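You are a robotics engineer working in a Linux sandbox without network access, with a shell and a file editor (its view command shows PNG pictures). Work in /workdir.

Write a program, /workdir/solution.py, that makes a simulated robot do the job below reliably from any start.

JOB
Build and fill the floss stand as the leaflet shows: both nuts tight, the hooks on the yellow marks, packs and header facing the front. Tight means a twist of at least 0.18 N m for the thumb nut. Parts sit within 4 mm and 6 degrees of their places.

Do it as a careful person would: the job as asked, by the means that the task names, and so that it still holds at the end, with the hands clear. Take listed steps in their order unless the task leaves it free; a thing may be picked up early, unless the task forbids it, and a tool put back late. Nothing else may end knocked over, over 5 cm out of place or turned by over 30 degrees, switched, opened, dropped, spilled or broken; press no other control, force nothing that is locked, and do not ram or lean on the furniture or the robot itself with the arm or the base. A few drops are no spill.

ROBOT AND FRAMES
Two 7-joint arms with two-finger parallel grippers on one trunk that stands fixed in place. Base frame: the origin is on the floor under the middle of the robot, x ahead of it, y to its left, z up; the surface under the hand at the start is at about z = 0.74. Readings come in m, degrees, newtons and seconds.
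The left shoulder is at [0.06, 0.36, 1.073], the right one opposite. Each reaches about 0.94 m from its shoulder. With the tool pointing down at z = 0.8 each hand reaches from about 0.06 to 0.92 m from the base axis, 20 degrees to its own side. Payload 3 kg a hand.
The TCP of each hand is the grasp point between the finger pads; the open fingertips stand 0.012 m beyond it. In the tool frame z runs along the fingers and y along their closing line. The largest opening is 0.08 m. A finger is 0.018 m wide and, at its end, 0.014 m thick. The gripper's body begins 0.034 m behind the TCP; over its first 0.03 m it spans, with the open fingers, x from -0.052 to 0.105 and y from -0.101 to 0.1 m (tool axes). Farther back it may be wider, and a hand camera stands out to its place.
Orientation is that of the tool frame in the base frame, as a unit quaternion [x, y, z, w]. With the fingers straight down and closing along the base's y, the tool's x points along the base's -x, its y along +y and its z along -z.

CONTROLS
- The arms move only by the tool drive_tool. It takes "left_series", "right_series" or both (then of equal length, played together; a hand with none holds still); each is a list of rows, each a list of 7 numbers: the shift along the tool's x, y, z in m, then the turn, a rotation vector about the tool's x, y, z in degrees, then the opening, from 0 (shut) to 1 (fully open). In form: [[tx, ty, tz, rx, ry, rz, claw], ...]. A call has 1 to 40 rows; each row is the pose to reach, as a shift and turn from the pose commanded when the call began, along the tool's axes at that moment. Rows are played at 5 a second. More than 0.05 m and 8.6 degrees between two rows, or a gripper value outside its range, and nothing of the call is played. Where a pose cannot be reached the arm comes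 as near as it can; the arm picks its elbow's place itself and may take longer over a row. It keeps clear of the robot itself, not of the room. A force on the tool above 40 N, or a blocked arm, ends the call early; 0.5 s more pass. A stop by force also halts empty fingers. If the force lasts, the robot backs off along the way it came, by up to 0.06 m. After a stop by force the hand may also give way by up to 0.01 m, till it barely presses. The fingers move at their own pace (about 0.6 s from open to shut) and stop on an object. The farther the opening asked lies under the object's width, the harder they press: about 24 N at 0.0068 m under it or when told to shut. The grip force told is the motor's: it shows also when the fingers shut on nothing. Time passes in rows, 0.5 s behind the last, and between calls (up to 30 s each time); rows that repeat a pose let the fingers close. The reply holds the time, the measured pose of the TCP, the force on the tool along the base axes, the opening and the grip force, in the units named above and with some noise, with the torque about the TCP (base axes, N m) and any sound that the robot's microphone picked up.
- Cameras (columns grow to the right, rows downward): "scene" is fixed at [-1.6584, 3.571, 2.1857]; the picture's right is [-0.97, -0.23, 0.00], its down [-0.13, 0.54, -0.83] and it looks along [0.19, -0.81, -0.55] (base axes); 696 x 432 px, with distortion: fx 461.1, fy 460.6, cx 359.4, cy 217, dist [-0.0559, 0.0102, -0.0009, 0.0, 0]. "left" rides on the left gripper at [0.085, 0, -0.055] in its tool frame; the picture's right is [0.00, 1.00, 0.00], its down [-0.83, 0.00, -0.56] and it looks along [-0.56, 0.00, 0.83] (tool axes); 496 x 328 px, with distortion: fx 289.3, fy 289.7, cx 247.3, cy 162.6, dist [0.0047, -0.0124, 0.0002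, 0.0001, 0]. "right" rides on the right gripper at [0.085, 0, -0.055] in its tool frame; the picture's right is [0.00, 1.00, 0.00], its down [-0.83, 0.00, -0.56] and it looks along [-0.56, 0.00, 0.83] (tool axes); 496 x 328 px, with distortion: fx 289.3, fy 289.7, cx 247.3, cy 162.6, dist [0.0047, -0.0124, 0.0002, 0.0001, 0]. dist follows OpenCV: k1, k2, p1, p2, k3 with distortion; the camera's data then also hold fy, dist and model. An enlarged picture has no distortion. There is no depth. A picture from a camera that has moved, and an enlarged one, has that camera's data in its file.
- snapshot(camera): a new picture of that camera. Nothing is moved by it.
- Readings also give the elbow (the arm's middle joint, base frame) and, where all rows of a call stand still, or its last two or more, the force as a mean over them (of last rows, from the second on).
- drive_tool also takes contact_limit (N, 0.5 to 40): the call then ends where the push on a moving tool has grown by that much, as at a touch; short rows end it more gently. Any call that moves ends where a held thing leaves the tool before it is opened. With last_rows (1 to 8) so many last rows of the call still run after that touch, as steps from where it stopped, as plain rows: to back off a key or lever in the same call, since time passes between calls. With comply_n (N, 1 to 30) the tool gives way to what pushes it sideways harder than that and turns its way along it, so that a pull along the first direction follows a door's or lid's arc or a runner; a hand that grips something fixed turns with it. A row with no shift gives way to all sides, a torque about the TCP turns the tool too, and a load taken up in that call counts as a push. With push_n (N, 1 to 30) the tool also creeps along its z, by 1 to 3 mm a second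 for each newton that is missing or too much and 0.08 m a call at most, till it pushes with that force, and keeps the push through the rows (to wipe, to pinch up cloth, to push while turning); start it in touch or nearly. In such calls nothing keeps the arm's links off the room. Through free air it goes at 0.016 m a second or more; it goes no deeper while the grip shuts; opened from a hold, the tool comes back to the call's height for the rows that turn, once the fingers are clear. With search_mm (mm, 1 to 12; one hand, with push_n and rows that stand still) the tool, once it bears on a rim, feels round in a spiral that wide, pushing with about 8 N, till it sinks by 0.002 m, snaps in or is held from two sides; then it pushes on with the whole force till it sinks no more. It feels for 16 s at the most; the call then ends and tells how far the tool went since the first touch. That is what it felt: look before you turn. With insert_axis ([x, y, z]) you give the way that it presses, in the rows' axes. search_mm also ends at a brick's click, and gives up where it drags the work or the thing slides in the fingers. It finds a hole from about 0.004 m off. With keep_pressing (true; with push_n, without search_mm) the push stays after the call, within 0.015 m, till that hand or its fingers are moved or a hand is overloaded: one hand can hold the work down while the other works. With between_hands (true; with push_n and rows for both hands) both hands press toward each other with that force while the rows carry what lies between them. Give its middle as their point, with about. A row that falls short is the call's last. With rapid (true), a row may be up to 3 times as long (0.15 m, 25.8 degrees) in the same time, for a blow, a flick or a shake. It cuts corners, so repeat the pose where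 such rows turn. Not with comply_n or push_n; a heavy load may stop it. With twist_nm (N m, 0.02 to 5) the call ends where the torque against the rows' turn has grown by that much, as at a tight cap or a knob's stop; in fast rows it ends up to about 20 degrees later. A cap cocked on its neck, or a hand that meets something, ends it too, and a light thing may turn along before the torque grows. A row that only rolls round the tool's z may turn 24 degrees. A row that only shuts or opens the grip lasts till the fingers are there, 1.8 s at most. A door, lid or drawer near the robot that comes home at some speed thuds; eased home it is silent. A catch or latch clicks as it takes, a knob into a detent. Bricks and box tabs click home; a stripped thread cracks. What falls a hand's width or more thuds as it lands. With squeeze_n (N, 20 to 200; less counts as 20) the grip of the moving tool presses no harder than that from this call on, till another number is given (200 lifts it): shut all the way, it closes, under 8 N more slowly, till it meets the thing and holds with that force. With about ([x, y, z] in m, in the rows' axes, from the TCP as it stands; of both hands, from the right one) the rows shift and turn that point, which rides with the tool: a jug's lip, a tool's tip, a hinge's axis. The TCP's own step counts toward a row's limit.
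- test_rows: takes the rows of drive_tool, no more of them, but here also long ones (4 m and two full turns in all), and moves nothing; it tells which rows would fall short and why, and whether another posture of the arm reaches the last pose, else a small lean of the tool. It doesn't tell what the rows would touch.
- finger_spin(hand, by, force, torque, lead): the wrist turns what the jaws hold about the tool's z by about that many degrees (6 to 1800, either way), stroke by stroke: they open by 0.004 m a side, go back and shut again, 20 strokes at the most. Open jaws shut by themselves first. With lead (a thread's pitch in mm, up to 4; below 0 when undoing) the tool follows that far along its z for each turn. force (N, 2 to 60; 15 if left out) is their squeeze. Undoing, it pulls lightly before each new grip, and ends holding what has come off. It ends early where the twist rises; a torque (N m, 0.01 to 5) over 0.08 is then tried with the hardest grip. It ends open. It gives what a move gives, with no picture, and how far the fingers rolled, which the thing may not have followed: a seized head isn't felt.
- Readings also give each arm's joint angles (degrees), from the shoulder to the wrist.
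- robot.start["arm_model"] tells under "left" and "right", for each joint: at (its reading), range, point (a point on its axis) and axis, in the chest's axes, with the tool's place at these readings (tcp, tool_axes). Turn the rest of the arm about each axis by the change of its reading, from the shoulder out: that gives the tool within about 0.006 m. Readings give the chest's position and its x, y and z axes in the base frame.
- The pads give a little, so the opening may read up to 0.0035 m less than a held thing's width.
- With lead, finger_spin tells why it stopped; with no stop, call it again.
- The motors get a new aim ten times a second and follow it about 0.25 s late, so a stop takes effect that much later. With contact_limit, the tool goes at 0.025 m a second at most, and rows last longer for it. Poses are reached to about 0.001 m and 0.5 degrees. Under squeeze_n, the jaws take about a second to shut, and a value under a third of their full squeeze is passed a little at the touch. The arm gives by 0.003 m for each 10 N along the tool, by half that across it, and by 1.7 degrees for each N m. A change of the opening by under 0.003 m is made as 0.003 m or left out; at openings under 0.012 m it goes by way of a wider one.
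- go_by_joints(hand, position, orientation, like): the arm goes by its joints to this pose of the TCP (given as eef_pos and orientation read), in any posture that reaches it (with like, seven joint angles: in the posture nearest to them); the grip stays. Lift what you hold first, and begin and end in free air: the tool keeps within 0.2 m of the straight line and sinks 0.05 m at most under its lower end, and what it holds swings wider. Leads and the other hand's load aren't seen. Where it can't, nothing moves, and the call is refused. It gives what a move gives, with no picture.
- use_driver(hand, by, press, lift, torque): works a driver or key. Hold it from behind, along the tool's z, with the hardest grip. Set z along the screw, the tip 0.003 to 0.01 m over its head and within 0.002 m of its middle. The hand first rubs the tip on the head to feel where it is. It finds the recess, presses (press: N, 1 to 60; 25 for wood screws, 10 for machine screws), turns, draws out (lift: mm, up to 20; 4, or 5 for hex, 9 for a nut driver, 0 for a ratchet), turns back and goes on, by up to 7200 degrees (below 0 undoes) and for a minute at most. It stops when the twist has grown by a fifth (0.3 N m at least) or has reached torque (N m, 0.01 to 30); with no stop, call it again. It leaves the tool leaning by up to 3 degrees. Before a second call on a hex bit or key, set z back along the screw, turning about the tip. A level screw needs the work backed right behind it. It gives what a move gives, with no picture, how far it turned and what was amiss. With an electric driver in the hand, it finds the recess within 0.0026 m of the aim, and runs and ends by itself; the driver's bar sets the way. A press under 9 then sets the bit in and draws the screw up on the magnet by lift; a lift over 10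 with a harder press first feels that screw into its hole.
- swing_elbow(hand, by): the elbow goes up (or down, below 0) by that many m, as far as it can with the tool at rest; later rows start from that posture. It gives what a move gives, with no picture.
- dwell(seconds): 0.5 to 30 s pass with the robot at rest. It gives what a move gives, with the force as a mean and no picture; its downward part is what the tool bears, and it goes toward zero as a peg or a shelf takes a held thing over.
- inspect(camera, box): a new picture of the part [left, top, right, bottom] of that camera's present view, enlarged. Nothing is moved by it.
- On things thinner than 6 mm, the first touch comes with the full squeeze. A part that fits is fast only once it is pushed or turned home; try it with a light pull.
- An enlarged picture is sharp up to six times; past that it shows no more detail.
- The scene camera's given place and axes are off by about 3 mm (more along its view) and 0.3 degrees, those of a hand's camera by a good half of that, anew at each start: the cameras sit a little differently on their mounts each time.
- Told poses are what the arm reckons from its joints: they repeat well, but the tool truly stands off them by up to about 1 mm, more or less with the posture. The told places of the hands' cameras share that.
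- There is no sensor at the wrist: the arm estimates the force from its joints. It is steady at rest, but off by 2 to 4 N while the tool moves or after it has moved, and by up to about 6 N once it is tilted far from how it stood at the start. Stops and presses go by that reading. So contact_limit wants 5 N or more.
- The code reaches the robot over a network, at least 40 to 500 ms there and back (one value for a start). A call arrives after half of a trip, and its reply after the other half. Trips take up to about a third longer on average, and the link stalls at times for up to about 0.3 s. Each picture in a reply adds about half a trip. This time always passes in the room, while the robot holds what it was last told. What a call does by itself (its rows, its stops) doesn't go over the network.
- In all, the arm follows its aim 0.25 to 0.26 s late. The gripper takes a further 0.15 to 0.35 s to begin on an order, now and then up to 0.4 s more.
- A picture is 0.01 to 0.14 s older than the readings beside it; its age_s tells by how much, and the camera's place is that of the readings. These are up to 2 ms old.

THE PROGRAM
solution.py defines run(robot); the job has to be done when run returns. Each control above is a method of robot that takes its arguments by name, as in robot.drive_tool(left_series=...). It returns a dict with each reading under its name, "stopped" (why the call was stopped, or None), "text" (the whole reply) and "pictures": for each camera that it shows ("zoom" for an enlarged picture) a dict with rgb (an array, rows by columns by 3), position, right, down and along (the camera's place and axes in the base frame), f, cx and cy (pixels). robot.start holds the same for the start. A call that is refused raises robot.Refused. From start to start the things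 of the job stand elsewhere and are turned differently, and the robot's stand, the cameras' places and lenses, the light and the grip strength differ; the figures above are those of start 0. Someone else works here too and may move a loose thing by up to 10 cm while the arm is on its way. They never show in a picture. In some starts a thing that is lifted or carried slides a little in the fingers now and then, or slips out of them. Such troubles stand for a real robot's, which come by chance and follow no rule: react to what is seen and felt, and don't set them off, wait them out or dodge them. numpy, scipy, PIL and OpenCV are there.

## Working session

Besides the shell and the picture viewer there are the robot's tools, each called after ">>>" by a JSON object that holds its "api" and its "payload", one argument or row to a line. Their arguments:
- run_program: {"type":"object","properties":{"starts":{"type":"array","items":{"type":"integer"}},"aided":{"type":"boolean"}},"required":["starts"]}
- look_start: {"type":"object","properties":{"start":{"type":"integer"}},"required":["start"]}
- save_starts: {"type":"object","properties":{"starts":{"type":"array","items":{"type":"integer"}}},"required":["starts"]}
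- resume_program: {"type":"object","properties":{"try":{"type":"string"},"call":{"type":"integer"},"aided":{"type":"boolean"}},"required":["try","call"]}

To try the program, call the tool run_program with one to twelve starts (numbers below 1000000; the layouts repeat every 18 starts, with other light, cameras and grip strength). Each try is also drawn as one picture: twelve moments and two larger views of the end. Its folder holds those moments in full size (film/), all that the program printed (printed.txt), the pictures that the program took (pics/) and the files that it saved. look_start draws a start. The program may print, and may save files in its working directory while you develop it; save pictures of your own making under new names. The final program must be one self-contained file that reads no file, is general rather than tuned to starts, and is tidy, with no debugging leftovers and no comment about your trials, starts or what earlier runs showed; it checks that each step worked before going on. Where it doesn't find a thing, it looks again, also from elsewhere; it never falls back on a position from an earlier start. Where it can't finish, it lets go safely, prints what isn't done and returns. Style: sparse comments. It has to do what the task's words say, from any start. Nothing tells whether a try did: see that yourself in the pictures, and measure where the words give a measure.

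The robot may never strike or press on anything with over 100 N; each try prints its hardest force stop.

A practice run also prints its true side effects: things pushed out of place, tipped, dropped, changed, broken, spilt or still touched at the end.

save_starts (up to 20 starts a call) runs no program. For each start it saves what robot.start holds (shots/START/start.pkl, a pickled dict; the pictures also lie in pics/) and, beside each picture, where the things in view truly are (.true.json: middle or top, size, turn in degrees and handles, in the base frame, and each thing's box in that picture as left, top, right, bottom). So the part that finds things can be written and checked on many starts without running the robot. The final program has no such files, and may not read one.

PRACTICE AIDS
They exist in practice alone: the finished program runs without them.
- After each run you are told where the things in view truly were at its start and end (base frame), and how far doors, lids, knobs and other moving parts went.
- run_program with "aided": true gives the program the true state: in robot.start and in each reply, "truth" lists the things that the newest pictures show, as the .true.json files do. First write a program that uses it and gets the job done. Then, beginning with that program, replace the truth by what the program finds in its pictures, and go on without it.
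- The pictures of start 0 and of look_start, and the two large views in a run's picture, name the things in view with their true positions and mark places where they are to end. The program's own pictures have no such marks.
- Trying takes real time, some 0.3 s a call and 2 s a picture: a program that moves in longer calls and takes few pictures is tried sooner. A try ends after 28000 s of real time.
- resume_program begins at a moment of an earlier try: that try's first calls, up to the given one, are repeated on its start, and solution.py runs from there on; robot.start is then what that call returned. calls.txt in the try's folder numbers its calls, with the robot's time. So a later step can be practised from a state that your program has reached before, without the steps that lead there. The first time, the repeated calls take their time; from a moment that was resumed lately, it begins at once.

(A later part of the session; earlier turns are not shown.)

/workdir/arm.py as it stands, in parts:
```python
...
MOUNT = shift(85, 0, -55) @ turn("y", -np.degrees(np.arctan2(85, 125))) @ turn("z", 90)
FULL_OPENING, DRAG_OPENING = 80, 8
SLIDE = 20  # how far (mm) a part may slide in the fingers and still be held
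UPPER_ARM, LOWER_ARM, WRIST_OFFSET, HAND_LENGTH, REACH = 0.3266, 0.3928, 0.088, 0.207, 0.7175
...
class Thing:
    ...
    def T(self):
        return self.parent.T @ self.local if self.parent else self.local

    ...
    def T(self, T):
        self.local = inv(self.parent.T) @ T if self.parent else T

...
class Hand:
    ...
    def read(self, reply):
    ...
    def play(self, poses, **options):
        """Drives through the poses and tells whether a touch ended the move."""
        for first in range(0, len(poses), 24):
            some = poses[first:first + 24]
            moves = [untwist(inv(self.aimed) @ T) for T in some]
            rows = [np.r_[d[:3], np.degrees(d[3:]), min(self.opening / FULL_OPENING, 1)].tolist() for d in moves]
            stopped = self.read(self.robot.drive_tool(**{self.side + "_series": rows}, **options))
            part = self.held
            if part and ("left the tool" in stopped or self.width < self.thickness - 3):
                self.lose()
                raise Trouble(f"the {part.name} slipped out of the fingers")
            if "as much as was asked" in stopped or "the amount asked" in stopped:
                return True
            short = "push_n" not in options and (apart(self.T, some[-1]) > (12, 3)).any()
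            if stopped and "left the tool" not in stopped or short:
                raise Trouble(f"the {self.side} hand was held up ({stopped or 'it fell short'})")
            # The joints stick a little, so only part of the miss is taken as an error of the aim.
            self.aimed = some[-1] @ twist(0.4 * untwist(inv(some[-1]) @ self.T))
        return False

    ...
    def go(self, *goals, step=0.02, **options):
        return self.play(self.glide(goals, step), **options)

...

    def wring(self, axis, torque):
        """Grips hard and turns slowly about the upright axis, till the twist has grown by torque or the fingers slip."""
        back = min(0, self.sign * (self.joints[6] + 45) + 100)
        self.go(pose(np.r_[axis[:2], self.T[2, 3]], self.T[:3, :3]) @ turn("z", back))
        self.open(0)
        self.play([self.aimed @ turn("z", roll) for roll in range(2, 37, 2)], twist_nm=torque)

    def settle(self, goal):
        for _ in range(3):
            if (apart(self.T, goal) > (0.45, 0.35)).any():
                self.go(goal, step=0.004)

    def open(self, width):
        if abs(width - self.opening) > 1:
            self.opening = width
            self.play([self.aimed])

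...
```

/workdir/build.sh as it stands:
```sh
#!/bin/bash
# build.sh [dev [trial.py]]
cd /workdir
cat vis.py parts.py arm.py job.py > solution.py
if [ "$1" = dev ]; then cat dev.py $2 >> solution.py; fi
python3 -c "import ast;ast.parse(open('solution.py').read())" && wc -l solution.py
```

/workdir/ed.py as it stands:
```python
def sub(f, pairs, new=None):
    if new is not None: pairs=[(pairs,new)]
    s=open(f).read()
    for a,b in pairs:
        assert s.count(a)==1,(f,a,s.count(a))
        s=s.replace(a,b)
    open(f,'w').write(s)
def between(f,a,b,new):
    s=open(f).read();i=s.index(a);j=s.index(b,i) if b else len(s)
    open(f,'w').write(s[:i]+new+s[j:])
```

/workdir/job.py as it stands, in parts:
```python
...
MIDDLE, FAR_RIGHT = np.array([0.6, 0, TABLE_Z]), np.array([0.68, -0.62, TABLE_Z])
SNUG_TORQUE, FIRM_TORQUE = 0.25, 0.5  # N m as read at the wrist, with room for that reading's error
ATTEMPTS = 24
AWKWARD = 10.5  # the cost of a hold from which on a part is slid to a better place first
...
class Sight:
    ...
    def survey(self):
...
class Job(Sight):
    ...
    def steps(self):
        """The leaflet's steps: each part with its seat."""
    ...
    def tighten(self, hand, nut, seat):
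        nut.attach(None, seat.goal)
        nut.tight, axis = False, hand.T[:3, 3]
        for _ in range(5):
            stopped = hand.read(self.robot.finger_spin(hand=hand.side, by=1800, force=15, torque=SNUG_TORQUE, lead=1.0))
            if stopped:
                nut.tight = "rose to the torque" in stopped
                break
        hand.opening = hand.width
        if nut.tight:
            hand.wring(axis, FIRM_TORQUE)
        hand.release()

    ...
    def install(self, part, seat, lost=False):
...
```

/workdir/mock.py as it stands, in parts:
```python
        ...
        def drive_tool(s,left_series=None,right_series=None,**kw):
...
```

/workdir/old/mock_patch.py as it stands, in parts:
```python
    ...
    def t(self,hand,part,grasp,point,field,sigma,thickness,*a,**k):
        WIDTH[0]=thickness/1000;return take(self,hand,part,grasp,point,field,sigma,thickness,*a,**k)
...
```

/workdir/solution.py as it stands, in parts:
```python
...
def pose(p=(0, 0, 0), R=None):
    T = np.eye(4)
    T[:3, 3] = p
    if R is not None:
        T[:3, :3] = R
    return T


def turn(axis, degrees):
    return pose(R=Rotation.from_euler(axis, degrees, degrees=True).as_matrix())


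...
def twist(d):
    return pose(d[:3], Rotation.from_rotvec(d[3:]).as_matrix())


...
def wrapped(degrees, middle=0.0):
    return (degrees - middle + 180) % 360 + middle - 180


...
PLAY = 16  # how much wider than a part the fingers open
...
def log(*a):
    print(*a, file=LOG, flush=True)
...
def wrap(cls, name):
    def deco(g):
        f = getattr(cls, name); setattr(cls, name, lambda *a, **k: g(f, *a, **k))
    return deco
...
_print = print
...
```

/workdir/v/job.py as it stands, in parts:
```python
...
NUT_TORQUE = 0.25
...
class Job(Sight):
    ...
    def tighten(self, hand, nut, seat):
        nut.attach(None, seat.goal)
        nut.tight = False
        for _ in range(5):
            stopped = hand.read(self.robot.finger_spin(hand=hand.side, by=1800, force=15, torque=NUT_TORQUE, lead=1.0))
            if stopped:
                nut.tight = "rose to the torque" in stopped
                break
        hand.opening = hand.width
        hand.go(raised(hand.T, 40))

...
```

>>> {"api": "run_program", "payload": {
  "starts": [230,233,234,235,238,239,241],
  "aided": true
}}

```text
start 230: the program ran to its end; ended at 714 s after 217 calls; force stops 0; side effects: none; picture: runs/048_start230/film.png
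truly, at the start (base frame, m): stand post middle [0.865, 0.169, 0.831], turned -87.0 degrees; stand post middle [0.868, 0.103, 0.831], turned -87.0 degrees; cross bar middle [0.575, 0.029, 0.759], turned -85.0 degrees; display hook middle [0.58, 0.348, 0.78], turned -75.0 degrees; display hook middle [0.596, 0.289, 0.78], turned -75.0 degrees; display hook middle [0.612, 0.229, 0.78], turned -75.0 degrees; mint floss pack middle [0.65, -0.349, 0.8], turned -115.0 degrees; waxed floss pack middle [0.615, -0.422, 0.8], turned -115.0 degrees; berry floss pack middle [0.684, -0.277, 0.8], turned -115.0 degrees; header card middle [0.848, -0.272, 0.784], turned -80.0 degrees; thumb nut middle [0.755, 0.359, 0.748], turned -118.0 degrees; thumb nut middle [0.838, 0.357, 0.748], turned -120.0 degrees; hook holder middle [0.622, 0.295, 0.76], turned -75.0 degrees; pack holder middle [0.657, -0.353, 0.75], turned -115.0 degrees; stand base middle [0.725, 0.0, 0.764], turned -90.0 degrees; post block middle [0.867, 0.136, 0.758], turned -87.0 degrees
truly, at the end (base frame, m): stand post middle [0.765, 0.125, 0.833], turned 179.0 degrees; stand post middle [0.765, -0.125, 0.833], turned -90.0 degrees; cross bar middle [0.765, 0.001, 0.907], turned -90.0 degrees; display hook middle [0.596, 0.289, 0.78], turned -75.0 degrees; display hook middle [0.612, 0.229, 0.78], turned -75.0 degrees; mint floss pack middle [0.65, -0.349, 0.8], turned -115.0 degrees; waxed floss pack middle [0.615, -0.422, 0.8], turned -115.0 degrees; berry floss pack middle [0.684, -0.277, 0.8], turned -115.0 degrees; header card middle [0.848, -0.272, 0.784], turned -80.0 degrees; thumb nut middle [0.765, 0.125, 0.916], turned -138.0 degrees; thumb nut middle [0.765, -0.125, 0.916], turned 53.0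 degrees; stand base middle [0.725, 0.0, 0.764], turned -90.0 degrees; header holder middle [0.848, -0.272, 0.75], turned -80.0 degrees; pack holder middle [0.657, -0.353, 0.75], turned -115.0 degrees; post block middle [0.867, 0.136, 0.758], turned -87.0 degrees; hook holder middle [0.622, 0.295, 0.76], turned -75.0 degrees

start 233: the program ran to its end; ended at 675 s after 217 calls; force stops 0; side effects: none; picture: runs/048_start233/film.png
truly, at the start (base frame, m): stand post middle [0.845, 0.167, 0.831], turned -62.0 degrees; stand post middle [0.876, 0.108, 0.831], turned -62.0 degrees; cross bar middle [0.617, -0.03, 0.759], turned -94.0 degrees; display hook middle [0.619, 0.327, 0.78], turned -79.0 degrees; display hook middle [0.631, 0.266, 0.78], turned -79.0 degrees; display hook middle [0.643, 0.205, 0.78], turned -79.0 degrees; mint floss pack middle [0.631, -0.329, 0.8], turned -106.0 degrees; waxed floss pack middle [0.608, -0.406, 0.8], turned -106.0 degrees; berry floss pack middle [0.653, -0.252, 0.8], turned -106.0 degrees; header card middle [0.838, -0.348, 0.784], turned -108.0 degrees; thumb nut middle [0.803, 0.421, 0.748], turned -68.0 degrees; thumb nut middle [0.858, 0.35, 0.748], turned -104.0 degrees; pack holder middle [0.638, -0.331, 0.75], turned -106.0 degrees; hook holder middle [0.657, 0.271, 0.76], turned -79.0 degrees; stand base middle [0.725, 0.0, 0.764], turned -90.0 degrees; header holder middle [0.838, -0.348, 0.75], turned -108.0 degrees
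truly, at the end (base frame, m): stand post middle [0.765, 0.125, 0.833], turned -91.0 degrees; stand post middle [0.765, -0.125, 0.833], turned -92.0 degrees; cross bar middle [0.766, 0.0, 0.907], turned -90.0 degrees; display hook middle [0.619, 0.327, 0.78], turned -79.0 degrees; display hook middle [0.631, 0.266, 0.78], turned -79.0 degrees; display hook middle [0.643, 0.205, 0.78], turned -79.0 degrees; mint floss pack middle [0.631, -0.329, 0.8], turned -106.0 degrees; waxed floss pack middle [0.608, -0.406, 0.8], turned -106.0 degrees; berry floss pack middle [0.653, -0.252, 0.8], turned -106.0 degrees; header card middle [0.838, -0.348, 0.784], turned -108.0 degrees; thumb nut middle [0.765, 0.125, 0.916], turned -125.0 degrees; thumb nut middle [0.765, -0.125, 0.916], turned 104.0 degrees; stand base middle [0.725, 0.0, 0.764], turned -90.0 degrees; header holder middle [0.838, -0.348, 0.75], turned -108.0 degrees; pack holder middle [0.638, -0.331, 0.75], turned -106.0 degrees; post block middle [0.861, 0.137, 0.758], turned -62.0 degrees

start 234: the program ran to its end; ended at 704 s after 210 calls; force stops 0; side effects: none; picture: runs/048_start234/film.png
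truly, at the start (base frame, m): stand post middle [0.855, 0.17, 0.831], turned -97.0 degrees; stand post middle [0.846, 0.105, 0.831], turned -97.0 degrees; cross bar middle [0.562, -0.005, 0.759], turned -89.0 degrees; display hook middle [0.642, 0.352, 0.78], turned -114.0 degrees; display hook middle [0.616, 0.296, 0.78], turned -114.0 degrees; display hook middle [0.59, 0.239, 0.78], turned -114.0 degrees; mint floss pack middle [0.65, -0.321, 0.8], turned -121.0 degrees; waxed floss pack middle [0.609, -0.39, 0.8], turned -121.0 degrees; berry floss pack middle [0.691, -0.252, 0.8], turned -121.0 degrees; header card middle [0.84, -0.264, 0.784], turned -90.0 degrees; thumb nut middle [0.752, 0.23, 0.748], turned -121.0 degrees; thumb nut middle [0.832, 0.354, 0.748], turned -110.0 degrees; pack holder middle [0.657, -0.325, 0.75], turned -121.0 degrees; hook holder middle [0.64, 0.285, 0.76], turned -114.0 degrees; stand base middle [0.725, 0.0, 0.764], turned -90.0 degrees; header holder middle [0.84, -0.264, 0.75], turned -90.0 degrees
truly, at the end (base frame, m): stand post middle [0.765, 0.125, 0.833], turned 179.0 degrees; stand post middle [0.765, -0.125, 0.833], turned -91.0 degrees; cross bar middle [0.764, 0.0, 0.907], turned -90.0 degrees; display hook middle [0.642, 0.352, 0.78], turned -114.0 degrees; display hook middle [0.616, 0.296, 0.78], turned -114.0 degrees; display hook middle [0.59, 0.239, 0.78], turned -114.0 degrees; mint floss pack middle [0.65, -0.321, 0.8], turned -121.0 degrees; waxed floss pack middle [0.609, -0.39, 0.8], turned -121.0 degrees; berry floss pack middle [0.691, -0.252, 0.8], turned -121.0 degrees; header card middle [0.84, -0.264, 0.784], turned -90.0 degrees; thumb nut middle [0.765, 0.125, 0.916], turned -143.0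 degrees; thumb nut middle [0.765, -0.125, 0.916], turned 66.0 degrees; stand base middle [0.725, 0.0, 0.764], turned -90.0 degrees; header holder middle [0.84, -0.264, 0.75], turned -90.0 degrees; pack holder middle [0.657, -0.325, 0.75], turned -121.0 degrees; post block middle [0.85, 0.137, 0.758], turned -97.0 degrees

start 235: the program ran to its end; ended at 662 s after 216 calls; force stops 0; side effects: none; picture: runs/048_start235/film.png
truly, at the start (base frame, m): stand post middle [0.833, 0.29, 0.831], turned -78.0 degrees; stand post middle [0.847, 0.225, 0.831], turned -78.0 degrees; cross bar middle [0.582, -0.051, 0.759], turned -88.0 degrees; display hook middle [0.648, 0.394, 0.78], turned -88.0 degrees; display hook middle [0.65, 0.332, 0.78], turned -88.0 degrees; display hook middle [0.653, 0.27, 0.78], turned -88.0 degrees; mint floss pack middle [0.724, -0.321, 0.8], turned -87.0 degrees; waxed floss pack middle [0.729, -0.401, 0.8], turned -87.0 degrees; berry floss pack middle [0.72, -0.241, 0.8], turned -87.0 degrees; header card middle [0.867, -0.192, 0.784], turned -83.0 degrees; thumb nut middle [0.938, 0.316, 0.748], turned -64.0 degrees; thumb nut middle [0.823, 0.41, 0.748], turned -91.0 degrees; hook holder middle [0.677, 0.333, 0.76], turned -88.0 degrees; pack holder middle [0.732, -0.321, 0.75], turned -87.0 degrees; stand base middle [0.725, 0.0, 0.764], turned -90.0 degrees; post block middle [0.84, 0.257, 0.758], turned -78.0 degrees
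truly, at the end (base frame, m): stand post middle [0.765, 0.125, 0.834], turned -91.0 degrees; stand post middle [0.765, -0.125, 0.834], turned -91.0 degrees; cross bar middle [0.765, 0.0, 0.907], turned -90.0 degrees; display hook middle [0.65, 0.332, 0.78], turned -88.0 degrees; mint floss pack middle [0.724, -0.321, 0.8], turned -87.0 degrees; waxed floss pack middle [0.729, -0.401, 0.8], turned -87.0 degrees; berry floss pack middle [0.72, -0.241, 0.8], turned -87.0 degrees; header card middle [0.867, -0.192, 0.784], turned -83.0 degrees; thumb nut middle [0.765, -0.125, 0.916], turned -52.0 degrees; thumb nut middle [0.766, 0.125, 0.916], turned -145.0 degrees; header holder middle [0.867, -0.192, 0.75], turned -83.0 degrees; stand base middle [0.725, 0.0, 0.764], turned -90.0 degrees; pack holder middle [0.732, -0.321, 0.75], turned -87.0 degrees; leaflet middle [1.068, -0.102, 0.873], turned -95.0 degrees; hook holder middle [0.677, 0.333, 0.76], turned -88.0 degrees; post block middle [0.84, 0.257, 0.758], turned -78.0 degrees

start 238: the program ran to its end; ended at 647 s after 205 calls; force stops 0; side effects: none; picture: runs/048_start238/film.png
truly, at the start (base frame, m): stand post middle [0.835, 0.269, 0.831], turned -112.0 degrees; stand post middle [0.811, 0.208, 0.831], turned -112.0 degrees; cross bar middle [0.59, -0.084, 0.759], turned -86.0 degrees; display hook middle [0.668, 0.359, 0.78], turned -85.0 degrees; display hook middle [0.673, 0.297, 0.78], turned -85.0 degrees; display hook middle [0.678, 0.235, 0.78], turned -85.0 degrees; mint floss pack middle [0.722, -0.303, 0.8], turned -92.0 degrees; waxed floss pack middle [0.719, -0.383, 0.8], turned -92.0 degrees; berry floss pack middle [0.724, -0.223, 0.8], turned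 -92.0 degrees; header card middle [0.87, -0.277, 0.784], turned -108.0 degrees; thumb nut middle [0.759, 0.431, 0.748], turned -120.0 degrees; thumb nut middle [0.822, 0.35, 0.748], turned -105.0 degrees; hook holder middle [0.699, 0.299, 0.76], turned -85.0 degrees; pack holder middle [0.73, -0.303, 0.75], turned -92.0 degrees; stand base middle [0.725, 0.0, 0.764], turned -90.0 degrees; post block middle [0.823, 0.238, 0.758], turned -112.0 degrees
truly, at the end (base frame, m): stand post middle [0.765, 0.125, 0.834], turned 179.0 degrees; stand post middle [0.765, -0.125, 0.834], turned 180.0 degrees; cross bar middle [0.764, 0.0, 0.907], turned -90.0 degrees; display hook middle [0.673, 0.297, 0.78], turned -85.0 degrees; display hook middle [0.678, 0.235, 0.78], turned -85.0 degrees; mint floss pack middle [0.722, -0.303, 0.8], turned -92.0 degrees; waxed floss pack middle [0.719, -0.383, 0.8], turned -92.0 degrees; berry floss pack middle [0.724, -0.223, 0.8], turned -92.0 degrees; header card middle [0.87, -0.277, 0.784], turned -108.0 degrees; thumb nut middle [0.765, 0.125, 0.916], turned 159.0 degrees; thumb nut middle [0.765, -0.125, 0.916], turned 132.0 degrees; stand base middle [0.725, 0.0, 0.764], turned -90.0 degrees; pack holder middle [0.73, -0.303, 0.75], turned -92.0 degrees; header holder middle [0.87, -0.277, 0.75], turned -108.0 degrees; leaflet middle [1.032, 0.063, 0.873], turned -89.0 degrees; hook holder middle [0.699, 0.299, 0.76], turned -85.0 degrees

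start 239: the program ran to its end; ended at 750 s after 227 calls; force stops 0; side effects: none; picture: runs/048_start239/film.png
truly, at the start (base frame, m): stand post middle [0.837, 0.286, 0.831], turned -101.0 degrees; stand post middle [0.824, 0.221, 0.831], turned -101.0 degrees; cross bar middle [0.612, 0.065, 0.759], turned -95.0 degrees; display hook middle [0.69, 0.332, 0.78], turned -82.0 degrees; display hook middle [0.698, 0.27, 0.78], turned -82.0 degrees; display hook middle [0.706, 0.209, 0.78], turned -82.0 degrees; mint floss pack middle [0.719, -0.348, 0.8], turned -102.0 degrees; waxed floss pack middle [0.702, -0.426, 0.8], turned -102.0 degrees; berry floss pack middle [0.736, -0.27, 0.8], turned -102.0 degrees; header card middle [0.901, -0.251, 0.784], turned -95.0 degrees; thumb nut middle [0.739, 0.417, 0.748], turned -91.0 degrees; thumb nut middle [0.843, 0.38, 0.748], turned -119.0 degrees; pack holder middle [0.727, -0.35, 0.75], turned -102.0 degrees; hook holder middle [0.724, 0.274, 0.76], turned -82.0 degrees
truly, at the end (base frame, m): stand post middle [0.765, 0.125, 0.833], turned 179.0 degrees; stand post middle [0.765, -0.125, 0.833], turned -91.0 degrees; cross bar middle [0.765, -0.001, 0.907], turned -90.0 degrees; display hook middle [0.706, 0.209, 0.78], turned -82.0 degrees; mint floss pack middle [0.719, -0.348, 0.8], turned -102.0 degrees; waxed floss pack middle [0.702, -0.426, 0.8], turned -102.0 degrees; berry floss pack middle [0.736, -0.27, 0.8], turned -102.0 degrees; header card middle [0.901, -0.251, 0.784], turned -95.0 degrees; thumb nut middle [0.765, 0.125, 0.916], turned -115.0 degrees; thumb nut middle [0.765, -0.125, 0.916], turned 141.0 degrees; stand base middle [0.725, 0.0, 0.764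], turned -90.0 degrees; header holder middle [0.901, -0.251, 0.75], turned -95.0 degrees; pack holder middle [0.727, -0.35, 0.75], turned -102.0 degrees; hook holder middle [0.724, 0.274, 0.76], turned -82.0 degrees; leaflet middle [1.093, 0.042, 0.873], turned -97.0 degrees; post block middle [0.83, 0.254, 0.758], turned -101.0 degrees

start 241: the program ran to its end; ended at 720 s after 217 calls; force stops 0; side effects: none; picture: runs/048_start241/film.png
truly, at the start (base frame, m): stand post middle [0.812, 0.291, 0.831], turned -54.0 degrees; stand post middle [0.851, 0.237, 0.831], turned -54.0 degrees; cross bar middle [0.61, -0.05, 0.759], turned -91.0 degrees; display hook middle [0.592, 0.35, 0.78], turned -92.0 degrees; display hook middle [0.589, 0.288, 0.78], turned -92.0 degrees; display hook middle [0.587, 0.226, 0.78], turned -92.0 degrees; mint floss pack middle [0.63, -0.338, 0.8], turned -80.0 degrees; waxed floss pack middle [0.644, -0.417, 0.8], turned -80.0 degrees; berry floss pack middle [0.617, -0.259, 0.8], turned -80.0 degrees; header card middle [0.777, -0.302, 0.784], turned -86.0 degrees; thumb nut middle [0.848, 0.422, 0.748], turned -87.0 degrees; thumb nut middle [0.731, 0.4, 0.748], turned -96.0 degrees; hook holder middle [0.616, 0.287, 0.76], turned -92.0 degrees; pack holder middle [0.638, -0.337, 0.75], turned -80.0 degrees; stand base middle [0.725, 0.0, 0.764], turned -90.0 degrees; post block middle [0.832, 0.264, 0.758], turned -54.0 degrees
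truly, at the end (base frame, m): stand post middle [0.765, 0.125, 0.833], turned -91.0 degrees; stand post middle [0.765, -0.125, 0.833], turned -91.0 degrees; cross bar middle [0.765, 0.0, 0.907], turned -90.0 degrees; display hook middle [0.592, 0.35, 0.78], turned -92.0 degrees; display hook middle [0.589, 0.288, 0.78], turned -92.0 degrees; display hook middle [0.587, 0.226, 0.78], turned -92.0 degrees; mint floss pack middle [0.63, -0.338, 0.8], turned -80.0 degrees; waxed floss pack middle [0.644, -0.417, 0.8], turned -80.0 degrees; berry floss pack middle [0.617, -0.259, 0.8], turned -80.0 degrees; header card middle [0.777, -0.302, 0.784], turned -86.0 degrees; thumb nut middle [0.765, -0.125, 0.916], turned 68.0 degrees; thumb nut middle [0.765, 0.125, 0.916], turned -149.0 degrees; stand base middle [0.725, 0.0, 0.764], turned -90.0 degrees; header holder middle [0.777, -0.302, 0.75], turned -86.0 degrees; pack holder middle [0.638, -0.337, 0.75], turned -80.0 degrees; hook holder middle [0.616, 0.287, 0.76], turned -92.0 degrees
```

```bash
cd /workdir && ./build.sh && for d in runs/048_*; do echo "$d spins $(grep -c ' fi [lr]0' $d/log.txt) $(grep -h 'SAY\|CRASH' $d/log.txt | cut -c5-60 | tr '\n' ';')"; grep -h "^TWIST" $d/log.txt; grep -h "twis=" $d/log.txt | sed 's/ F=.*sw=[-0-9]*//' | cut -c1-100; grep -hi "crack" $d/log.txt; done
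```

```text
1761 solution.py
runs/048_start230 spins 6 
TWIST left grip 28 last turn 2 deg; test at .25: held, read 0.11, nut moved 1, past its end 1
TWIST right grip 27 last turn 6 deg; test at .25: held, read -0.10, nut moved 0, past its end 0
#145 dr l18 twis=0.5 765.3 123.7 926.2 STOP row 3 (left hand): the torque grew by the amount asked; 
#198 dr r18 twis=0.5 764.5 -123.9 929.0 STOP row 4 (right hand): the torque grew by the amount asked
runs/048_start233 spins 6 
TWIST left grip 28 last turn 13 deg; test at .25: held, read 0.05, nut moved 0, past its end 0
TWIST right grip 28 last turn 12 deg; test at .25: held, read -0.03, nut moved 0, past its end 0
#145 dr l18 twis=0.5 765.5 123.9 925.9 
#198 dr r18 twis=0.5 764.8 -125.4 923.6 
runs/048_start234 spins 6 
TWIST left grip 44 last turn 3 deg; test at .25: held, read -0.02, nut moved 1, past its end 1
TWIST right grip 44 last turn 17 deg; test at .25: held, read -0.16, nut moved 0, past its end 0
#138 dr l18 twis=0.5 764.3 125.3 925.9 STOP row 3 (left hand): the torque grew by the amount asked; 
#191 dr r18 twis=0.5 765.4 -125.3 926.1 STOP row 11 (right hand): the torque grew by the amount aske
runs/048_start235 spins 6 
TWIST left grip 21 last turn 4 deg; test at .25: held, read -0.11, nut moved 1, past its end 1
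TWIST right grip 22 last turn 2 deg; test at .25: held, read 0.01, nut moved 0, past its end 0
#141 dr l18 twis=0.5 765.4 125.1 925.2 STOP row 4 (left hand): the torque grew by the amount asked; 
#197 dr r18 twis=0.5 765.2 -126.0 931.1 
runs/048_start238 spins 6 
TWIST left grip 21 last turn 3 deg; test at .25: held, read 0.01, nut moved 1, past its end 0
TWIST right grip 21 last turn 10 deg; test at .25: held, read 0.15, nut moved 0, past its end 0
#134 dr l18 twis=0.5 765.4 125.3 926.2 
#186 dr r18 twis=0.5 764.7 -124.3 925.4 
runs/048_start239 spins 6 Trying again: the nut is not where it was;
TWIST left grip 33 last turn 9 deg; test at .25: held, read -0.10, nut moved 1, past its end 0
TWIST right grip 33 last turn 5 deg; test at .25: held, read -0.16, nut moved 0, past its end 0
#144 dr l18 twis=0.5 764.9 124.3 924.7 
#208 dr r18 twis=0.5 765.1 -125.4 925.5 STOP row 5 (right hand): the torque grew by the amount asked
runs/048_start241 spins 6 
TWIST left grip 24 last turn 9 deg; test at .25: held, read -0.12, nut moved 0, past its end 0
TWIST right grip 24 last turn 4 deg; test at .25: held, read -0.20, nut moved 0, past its end 0
#139 dr l18 twis=0.5 766.0 122.5 925.7 STOP row 6 (left hand): the torque grew by the amount asked; 
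#198 dr r18 twis=0.5 764.7 -125.0 928.0 
```

```bash
cd /workdir && cat > v/e4.py <<'EOF'
from ed import *
sub("arm.py", """ or "the amount asked" in stopped:
""", """:
""")
s = open("arm.py").read()
a, b = s.index("    def wring("), s.index("    def settle(")
open("arm.py", "w").write(s[:a] + '''    def wring(self, axis, squeeze):
        """Turns about the upright axis till the fingers slip, so that their squeeze sets the twist."""
        back = min(0, self.sign * (self.joints[6] + 45) + 100)
        self.go(pose(np.r_[axis[:2], self.T[2, 3]], self.T[:3, :3]) @ turn("z", back))
        self.opening = 0
        self.play([self.aimed] * 8 + [self.aimed @ turn("z", roll) for roll in range(3, 46, 3)], squeeze_n=squeeze)
        self.play([self.aimed], squeeze_n=FULL_SQUEEZE)

''' + s[b:])
sub("arm.py", "FULL_OPENING, DRAG_OPENING = 80, 8\n", "FULL_OPENING, DRAG_OPENING, FULL_SQUEEZE = 80, 8, 200\n")
sub("job.py", "SNUG_TORQUE, FIRM_TORQUE = 0.25, 0.5  # N m as read at the wrist, with room for that reading's error\n",
    "NUT_TORQUE, NUT_SQUEEZE = 0.25, 32  # the twist (N m) at which a nut is down, and the grip (N) for its last turn\n")
sub("job.py", "torque=SNUG_TORQUE", "torque=NUT_TORQUE")
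sub("job.py", "hand.wring(axis, FIRM_TORQUE)", "hand.wring(axis, NUT_SQUEEZE)")
EOF
PYTHONPATH=. python3 v/e4.py && ./build.sh && diff old/v6/solution.py solution.py; export OMP_NUM_THREADS=1; python3 mock.py 0 | cut -c1-200
cat > v/twist_trial.py <<'EOF'
@wrap(Hand, "wring")
def _(f, self, axis, squeeze):
    r, h = self.robot.r, self.side
    def yaw():
        ts = r.snapshot(camera=h)["truth"]
        return next(t["yaw"] for t in ts if "nut" in t["name"] and np.linalg.norm(np.array(t["centre"])[:2] - axis[:2]) < 0.02)
    def drive(rows, **k): return r.drive_tool(**{h + "_series": rows}, **k)
    y0 = yaw(); f(self, axis, squeeze); y1 = yaw()
    wide, series = (self.thickness + PLAY) / 80, []
    for claw in (wide, 0):
        drive([[0] * 6 + [wide]]); drive([[0, 0, 0, 0, 0, -5 * k, wide] for k in range(1, 10)])
        grip = drive([[0] * 6 + [claw]] * 8, squeeze_n=squeeze)[h + "_finger_force"]
        replies = [drive([[0, 0, 0, 0, 0, 3, claw]]) for k in range(15)]
        series.append([b[h + "_ft_torque"][2] for b in replies])
    d = np.subtract(series[1], series[0]); y2 = yaw()
    log(f"TWIST {h[0]} grip {grip:.0f} last turn {wrapped(y0 - y1):.0f}; test moved {wrapped(y1 - y2):.0f}; free {np.mean(series[0]):+.2f}+-{np.std(series[0]):.2f} peak3 {np.convolve(d, np.ones(3) / 3, 'valid').max():.2f} mean {d.mean():.2f} |", *(f"{100 * v:.0f}" for v in d), "CRACK" * any("crack" in b["text"] for b in replies))
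    self.read(drive([[0] * 7], squeeze_n=200))
def trial(robot):
    job = Job(robot); job.survey()
    for part, seat in job.steps()[:5]: job.install(part, seat)
print = lambda *a, **k: _print(*a, **k) if "file" in k else log("SAY", *a)
EOF
./build.sh dev v/twist_trial.py
```

```text
1762 solution.py
666c666
< FULL_OPENING, DRAG_OPENING = 80, 8
---
> FULL_OPENING, DRAG_OPENING, FULL_SQUEEZE = 80, 8, 200
904a905,912
>     def wring(self, axis, squeeze):
>         """Turns about the upright axis till the fingers slip, so that their squeeze sets the twist."""
>         back = min(0, self.sign * (self.joints[6] + 45) + 100)
>         self.go(pose(np.r_[axis[:2], self.T[2, 3]], self.T[:3, :3]) @ turn("z", back))
>         self.opening = 0
>         self.play([self.aimed] * 8 + [self.aimed @ turn("z", roll) for roll in range(3, 46, 3)], squeeze_n=squeeze)
>         self.play([self.aimed], squeeze_n=FULL_SQUEEZE)
> 
1068c1076
< NUT_TORQUE = 0.3
---
> NUT_TORQUE, NUT_SQUEEZE = 0.25, 32  # the twist (N m) at which a nut is down, and the grip (N) for its last turn
1659c1667
<         nut.tight = False
---
>         nut.tight, axis = False, hand.T[:3, 3]
1666c1674,1676
<         hand.go(raised(hand.T, 40))
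---
>         if nut.tight:
>             hand.wring(axis, NUT_SQUEEZE)
>         hand.release()
0 249 80 34s | po:l3 | po:l1 | ba:l2 | nu:l1 | nu:l1 lay nu:r1 | ho:r3 | ho:l3 | ho:l3 | pa:r1 | pa:r1 | pa:r1 | he:r2 OK
1903 solution.py
```

>>> {"api": "run_program", "payload": {
  "starts": [230,234,235,238,241],
  "aided": true
}}

```text
start 230: the program ran to its end; ended at 870 s after 312 calls; force stops 0; side effects: none; picture: runs/049_start230/film.png
truly, at the start (base frame, m): stand post middle [0.865, 0.169, 0.831], turned -87.0 degrees; stand post middle [0.868, 0.103, 0.831], turned -87.0 degrees; cross bar middle [0.575, 0.029, 0.759], turned -85.0 degrees; display hook middle [0.58, 0.348, 0.78], turned -75.0 degrees; display hook middle [0.596, 0.289, 0.78], turned -75.0 degrees; display hook middle [0.612, 0.229, 0.78], turned -75.0 degrees; mint floss pack middle [0.65, -0.349, 0.8], turned -115.0 degrees; waxed floss pack middle [0.615, -0.422, 0.8], turned -115.0 degrees; berry floss pack middle [0.684, -0.277, 0.8], turned -115.0 degrees; header card middle [0.848, -0.272, 0.784], turned -80.0 degrees; thumb nut middle [0.755, 0.359, 0.748], turned -118.0 degrees; thumb nut middle [0.838, 0.357, 0.748], turned -120.0 degrees; hook holder middle [0.622, 0.295, 0.76], turned -75.0 degrees; pack holder middle [0.657, -0.353, 0.75], turned -115.0 degrees; stand base middle [0.725, 0.0, 0.764], turned -90.0 degrees; post block middle [0.867, 0.136, 0.758], turned -87.0 degrees
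truly, at the end (base frame, m): stand post middle [0.765, 0.125, 0.834], turned 179.0 degrees; stand post middle [0.765, -0.125, 0.834], turned -91.0 degrees; cross bar middle [0.765, 0.0, 0.907], turned -90.0 degrees; display hook middle [0.612, 0.229, 0.78], turned -75.0 degrees; mint floss pack middle [0.65, -0.349, 0.8], turned -115.0 degrees; waxed floss pack middle [0.615, -0.422, 0.8], turned -115.0 degrees; berry floss pack middle [0.684, -0.277, 0.8], turned -115.0 degrees; header card middle [0.848, -0.272, 0.784], turned -80.0 degrees; thumb nut middle [0.765, 0.125, 0.916], turned 122.0 degrees; thumb nut middle [0.765, -0.125, 0.916], turned 56.0 degrees; stand base middle [0.725, 0.0, 0.764], turned -90.0 degrees; header holder middle [0.848, -0.272, 0.75], turned -80.0 degrees; pack holder middle [0.657, -0.353, 0.75], turned -115.0 degrees; post block middle [0.867, 0.136, 0.758], turned -87.0 degrees; hook holder middle [0.622, 0.295, 0.76], turned -75.0 degrees; leaflet middle [1.102, -0.088, 0.873], turned -108.0 degrees

start 234: the program ran to its end; ended at 779 s after 279 calls; force stops 0; side effects: none; picture: runs/049_start234/film.png
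truly, at the start (base frame, m): stand post middle [0.855, 0.17, 0.831], turned -97.0 degrees; stand post middle [0.846, 0.105, 0.831], turned -97.0 degrees; cross bar middle [0.562, -0.005, 0.759], turned -89.0 degrees; display hook middle [0.642, 0.352, 0.78], turned -114.0 degrees; display hook middle [0.616, 0.296, 0.78], turned -114.0 degrees; display hook middle [0.59, 0.239, 0.78], turned -114.0 degrees; mint floss pack middle [0.65, -0.321, 0.8], turned -121.0 degrees; waxed floss pack middle [0.609, -0.39, 0.8], turned -121.0 degrees; berry floss pack middle [0.691, -0.252, 0.8], turned -121.0 degrees; header card middle [0.84, -0.264, 0.784], turned -90.0 degrees; thumb nut middle [0.752, 0.23, 0.748], turned -121.0 degrees; thumb nut middle [0.832, 0.354, 0.748], turned -110.0 degrees; pack holder middle [0.657, -0.325, 0.75], turned -121.0 degrees; hook holder middle [0.64, 0.285, 0.76], turned -114.0 degrees; stand base middle [0.725, 0.0, 0.764], turned -90.0 degrees; header holder middle [0.84, -0.264, 0.75], turned -90.0 degrees
truly, at the end (base frame, m): stand post middle [0.765, 0.125, 0.834], turned 179.0 degrees; stand post middle [0.765, -0.125, 0.834], turned -92.0 degrees; cross bar middle [0.765, 0.0, 0.907], turned -90.0 degrees; display hook middle [0.642, 0.352, 0.78], turned -114.0 degrees; display hook middle [0.616, 0.296, 0.78], turned -114.0 degrees; display hook middle [0.59, 0.239, 0.78], turned -114.0 degrees; mint floss pack middle [0.65, -0.321, 0.8], turned -121.0 degrees; waxed floss pack middle [0.609, -0.39, 0.8], turned -121.0 degrees; berry floss pack middle [0.691, -0.252, 0.8], turned -121.0 degrees; header card middle [0.84, -0.264, 0.784], turned -90.0 degrees; thumb nut middle [0.765, 0.125, 0.916], turned -158.0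 degrees; thumb nut middle [0.765, -0.125, 0.916], turned 34.0 degrees; stand base middle [0.725, 0.0, 0.764], turned -90.0 degrees; header holder middle [0.84, -0.264, 0.75], turned -90.0 degrees; pack holder middle [0.657, -0.325, 0.75], turned -121.0 degrees; post block middle [0.851, 0.137, 0.758], turned -97.0 degrees

start 235: the program ran to its end; ended at 720 s after 285 calls; force stops 0; side effects: none; picture: runs/049_start235/film.png
truly, at the start (base frame, m): stand post middle [0.833, 0.29, 0.831], turned -78.0 degrees; stand post middle [0.847, 0.225, 0.831], turned -78.0 degrees; cross bar middle [0.582, -0.051, 0.759], turned -88.0 degrees; display hook middle [0.648, 0.394, 0.78], turned -88.0 degrees; display hook middle [0.65, 0.332, 0.78], turned -88.0 degrees; display hook middle [0.653, 0.27, 0.78], turned -88.0 degrees; mint floss pack middle [0.724, -0.321, 0.8], turned -87.0 degrees; waxed floss pack middle [0.729, -0.401, 0.8], turned -87.0 degrees; berry floss pack middle [0.72, -0.241, 0.8], turned -87.0 degrees; header card middle [0.867, -0.192, 0.784], turned -83.0 degrees; thumb nut middle [0.938, 0.316, 0.748], turned -64.0 degrees; thumb nut middle [0.823, 0.41, 0.748], turned -91.0 degrees; hook holder middle [0.677, 0.333, 0.76], turned -88.0 degrees; pack holder middle [0.732, -0.321, 0.75], turned -87.0 degrees; stand base middle [0.725, 0.0, 0.764], turned -90.0 degrees; post block middle [0.84, 0.257, 0.758], turned -78.0 degrees
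truly, at the end (base frame, m): stand post middle [0.765, 0.125, 0.833], turned -91.0 degrees; stand post middle [0.765, -0.126, 0.834], turned -91.0 degrees; cross bar middle [0.765, 0.0, 0.907], turned -90.0 degrees; display hook middle [0.648, 0.394, 0.78], turned -88.0 degrees; display hook middle [0.65, 0.332, 0.78], turned -88.0 degrees; display hook middle [0.653, 0.27, 0.78], turned -88.0 degrees; mint floss pack middle [0.724, -0.321, 0.8], turned -87.0 degrees; waxed floss pack middle [0.729, -0.401, 0.8], turned -87.0 degrees; berry floss pack middle [0.72, -0.241, 0.8], turned -87.0 degrees; header card middle [0.867, -0.192, 0.784], turned -83.0 degrees; thumb nut middle [0.765, -0.126, 0.916], turned -48.0 degrees; thumb nut middle [0.765, 0.125, 0.916], turned -150.0 degrees; header holder middle [0.867, -0.192, 0.75], turned -83.0 degrees; stand base middle [0.725, 0.0, 0.764], turned -90.0 degrees; pack holder middle [0.732, -0.321, 0.75], turned -87.0 degrees; leaflet middle [1.068, -0.102, 0.873], turned -95.0 degrees

start 238: the program ran to its end; ended at 717 s after 286 calls; force stops 0; side effects: none; picture: runs/049_start238/film.png
truly, at the start (base frame, m): stand post middle [0.835, 0.269, 0.831], turned -112.0 degrees; stand post middle [0.811, 0.208, 0.831], turned -112.0 degrees; cross bar middle [0.59, -0.084, 0.759], turned -86.0 degrees; display hook middle [0.668, 0.359, 0.78], turned -85.0 degrees; display hook middle [0.673, 0.297, 0.78], turned -85.0 degrees; display hook middle [0.678, 0.235, 0.78], turned -85.0 degrees; mint floss pack middle [0.722, -0.303, 0.8], turned -92.0 degrees; waxed floss pack middle [0.719, -0.383, 0.8], turned -92.0 degrees; berry floss pack middle [0.724, -0.223, 0.8], turned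 -92.0 degrees; header card middle [0.87, -0.277, 0.784], turned -108.0 degrees; thumb nut middle [0.759, 0.431, 0.748], turned -120.0 degrees; thumb nut middle [0.822, 0.35, 0.748], turned -105.0 degrees; hook holder middle [0.699, 0.299, 0.76], turned -85.0 degrees; pack holder middle [0.73, -0.303, 0.75], turned -92.0 degrees; stand base middle [0.725, 0.0, 0.764], turned -90.0 degrees; post block middle [0.823, 0.238, 0.758], turned -112.0 degrees
truly, at the end (base frame, m): stand post middle [0.765, 0.125, 0.834], turned 179.0 degrees; stand post middle [0.765, -0.125, 0.833], turned 179.0 degrees; cross bar middle [0.766, 0.0, 0.907], turned -90.0 degrees; display hook middle [0.668, 0.359, 0.78], turned -85.0 degrees; display hook middle [0.673, 0.297, 0.78], turned -85.0 degrees; display hook middle [0.678, 0.235, 0.78], turned -85.0 degrees; mint floss pack middle [0.722, -0.303, 0.8], turned -92.0 degrees; waxed floss pack middle [0.719, -0.383, 0.8], turned -92.0 degrees; berry floss pack middle [0.724, -0.223, 0.8], turned -92.0 degrees; header card middle [0.87, -0.277, 0.784], turned -108.0 degrees; thumb nut middle [0.765, 0.125, 0.916], turned 154.0 degrees; thumb nut middle [0.765, -0.125, 0.916], turned 109.0 degrees; stand base middle [0.725, 0.0, 0.764], turned -90.0 degrees; pack holder middle [0.73, -0.303, 0.75], turned -92.0 degrees; header holder middle [0.87, -0.277, 0.75], turned -108.0 degrees; leaflet middle [1.032, 0.063, 0.873], turned -89.0 degrees

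start 241: the program ran to its end; ended at 797 s after 286 calls; force stops 0; side effects: none; picture: runs/049_start241/film.png
truly, at the start (base frame, m): stand post middle [0.812, 0.291, 0.831], turned -54.0 degrees; stand post middle [0.851, 0.237, 0.831], turned -54.0 degrees; cross bar middle [0.61, -0.05, 0.759], turned -91.0 degrees; display hook middle [0.592, 0.35, 0.78], turned -92.0 degrees; display hook middle [0.589, 0.288, 0.78], turned -92.0 degrees; display hook middle [0.587, 0.226, 0.78], turned -92.0 degrees; mint floss pack middle [0.63, -0.338, 0.8], turned -80.0 degrees; waxed floss pack middle [0.644, -0.417, 0.8], turned -80.0 degrees; berry floss pack middle [0.617, -0.259, 0.8], turned -80.0 degrees; header card middle [0.777, -0.302, 0.784], turned -86.0 degrees; thumb nut middle [0.848, 0.422, 0.748], turned -87.0 degrees; thumb nut middle [0.731, 0.4, 0.748], turned -96.0 degrees; hook holder middle [0.616, 0.287, 0.76], turned -92.0 degrees; pack holder middle [0.638, -0.337, 0.75], turned -80.0 degrees; stand base middle [0.725, 0.0, 0.764], turned -90.0 degrees; post block middle [0.832, 0.264, 0.758], turned -54.0 degrees
truly, at the end (base frame, m): stand post middle [0.765, 0.125, 0.833], turned -91.0 degrees; stand post middle [0.765, -0.125, 0.833], turned -92.0 degrees; cross bar middle [0.765, 0.0, 0.907], turned -90.0 degrees; display hook middle [0.592, 0.35, 0.78], turned -92.0 degrees; display hook middle [0.589, 0.288, 0.78], turned -92.0 degrees; display hook middle [0.587, 0.226, 0.78], turned -92.0 degrees; mint floss pack middle [0.63, -0.338, 0.8], turned -80.0 degrees; waxed floss pack middle [0.644, -0.417, 0.8], turned -80.0 degrees; berry floss pack middle [0.617, -0.259, 0.8], turned -80.0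 degrees; header card middle [0.777, -0.302, 0.784], turned -86.0 degrees; thumb nut middle [0.765, -0.125, 0.916], turned 96.0 degrees; thumb nut middle [0.765, 0.125, 0.916], turned -152.0 degrees; stand base middle [0.725, 0.0, 0.764], turned -90.0 degrees; header holder middle [0.777, -0.302, 0.75], turned -86.0 degrees; pack holder middle [0.638, -0.337, 0.75], turned -80.0 degrees; hook holder middle [0.616, 0.287, 0.76], turned -92.0 degrees
```

```bash
cd /workdir && ./build.sh && for d in runs/049_*; do echo "$d spins $(grep -c ' fi [lr]0' $d/log.txt) $(grep -h 'SAY\|CRASH' $d/log.txt | cut -c5-60 | tr '\n' ';')"; grep -h "^TWIST" $d/log.txt; grep -hi "crack" $d/log.txt; done
```

```text
1762 solution.py
runs/049_start230 spins 6 Trying again: the post slipped out of the fingers;Trying again: the nut did not go in;
TWIST l grip 28 last turn 13; test moved 2; free -0.08+-0.05 peak3 0.46 mean 0.26 | 22 3 27 27 47 46 44 34 30 10 30 16 10 14 30 
TWIST r grip 27 last turn 15; test moved 2; free +0.06+-0.10 peak3 0.39 mean 0.26 | -4 24 37 17 36 37 30 33 15 27 14 2 14 45 59 
runs/049_start234 spins 6 
TWIST l grip 30 last turn 17; test moved 2; free +0.05+-0.08 peak3 0.44 mean 0.28 | 36 38 40 24 37 41 49 41 27 18 17 16 15 18 7 
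TWIST r grip 27 last turn 19; test moved 2; free +0.03+-0.09 peak3 0.45 mean 0.30 | 16 28 33 35 37 20 48 54 32 30 26 19 33 18 17 
runs/049_start235 spins 6 
TWIST l grip 21 last turn 11; test moved 1; free +0.06+-0.06 peak3 0.29 mean 0.21 | 3 0 21 18 25 22 35 29 20 22 30 17 10 27 37 
TWIST r grip 21 last turn 6; test moved 0; free +0.14+-0.09 peak3 0.28 mean 0.15 | 11 27 32 25 9 30 25 5 9 19 -1 -5 -3 28 13 
runs/049_start238 spins 6 
TWIST l grip 21 last turn 8; test moved 2; free +0.02+-0.03 peak3 0.26 mean 0.17 | 1 -1 26 27 22 30 18 22 11 12 11 12 23 27 19 
TWIST r grip 21 last turn 4; test moved 2; free -0.06+-0.08 peak3 0.32 mean 0.19 | 26 45 23 28 30 35 19 11 15 0 -9 13 44 14 -6 
runs/049_start241 spins 6 
TWIST l grip 24 last turn 11; test moved 1; free -0.04+-0.07 peak3 0.29 mean 0.15 | 16 5 29 8 10 19 3 6 15 8 19 6 2 40 44 
TWIST r grip 24 last turn 4; test moved 2; free -0.01+-0.06 peak3 0.26 mean 0.18 | 27 29 21 15 16 25 25 -2 3 11 9 15 33 26 17 
```

```bash
cd /workdir && ./build.sh && md5sum solution.py && mkdir -p old/v7 && cp vis.py parts.py arm.py job.py solution.py old/v7/ && grep -c "truth\|pickle\|imwrite\|development" solution.py
```

```text
1762 solution.py
d1a6446af0a26730cd8cd99ef1567d41  solution.py
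0
```

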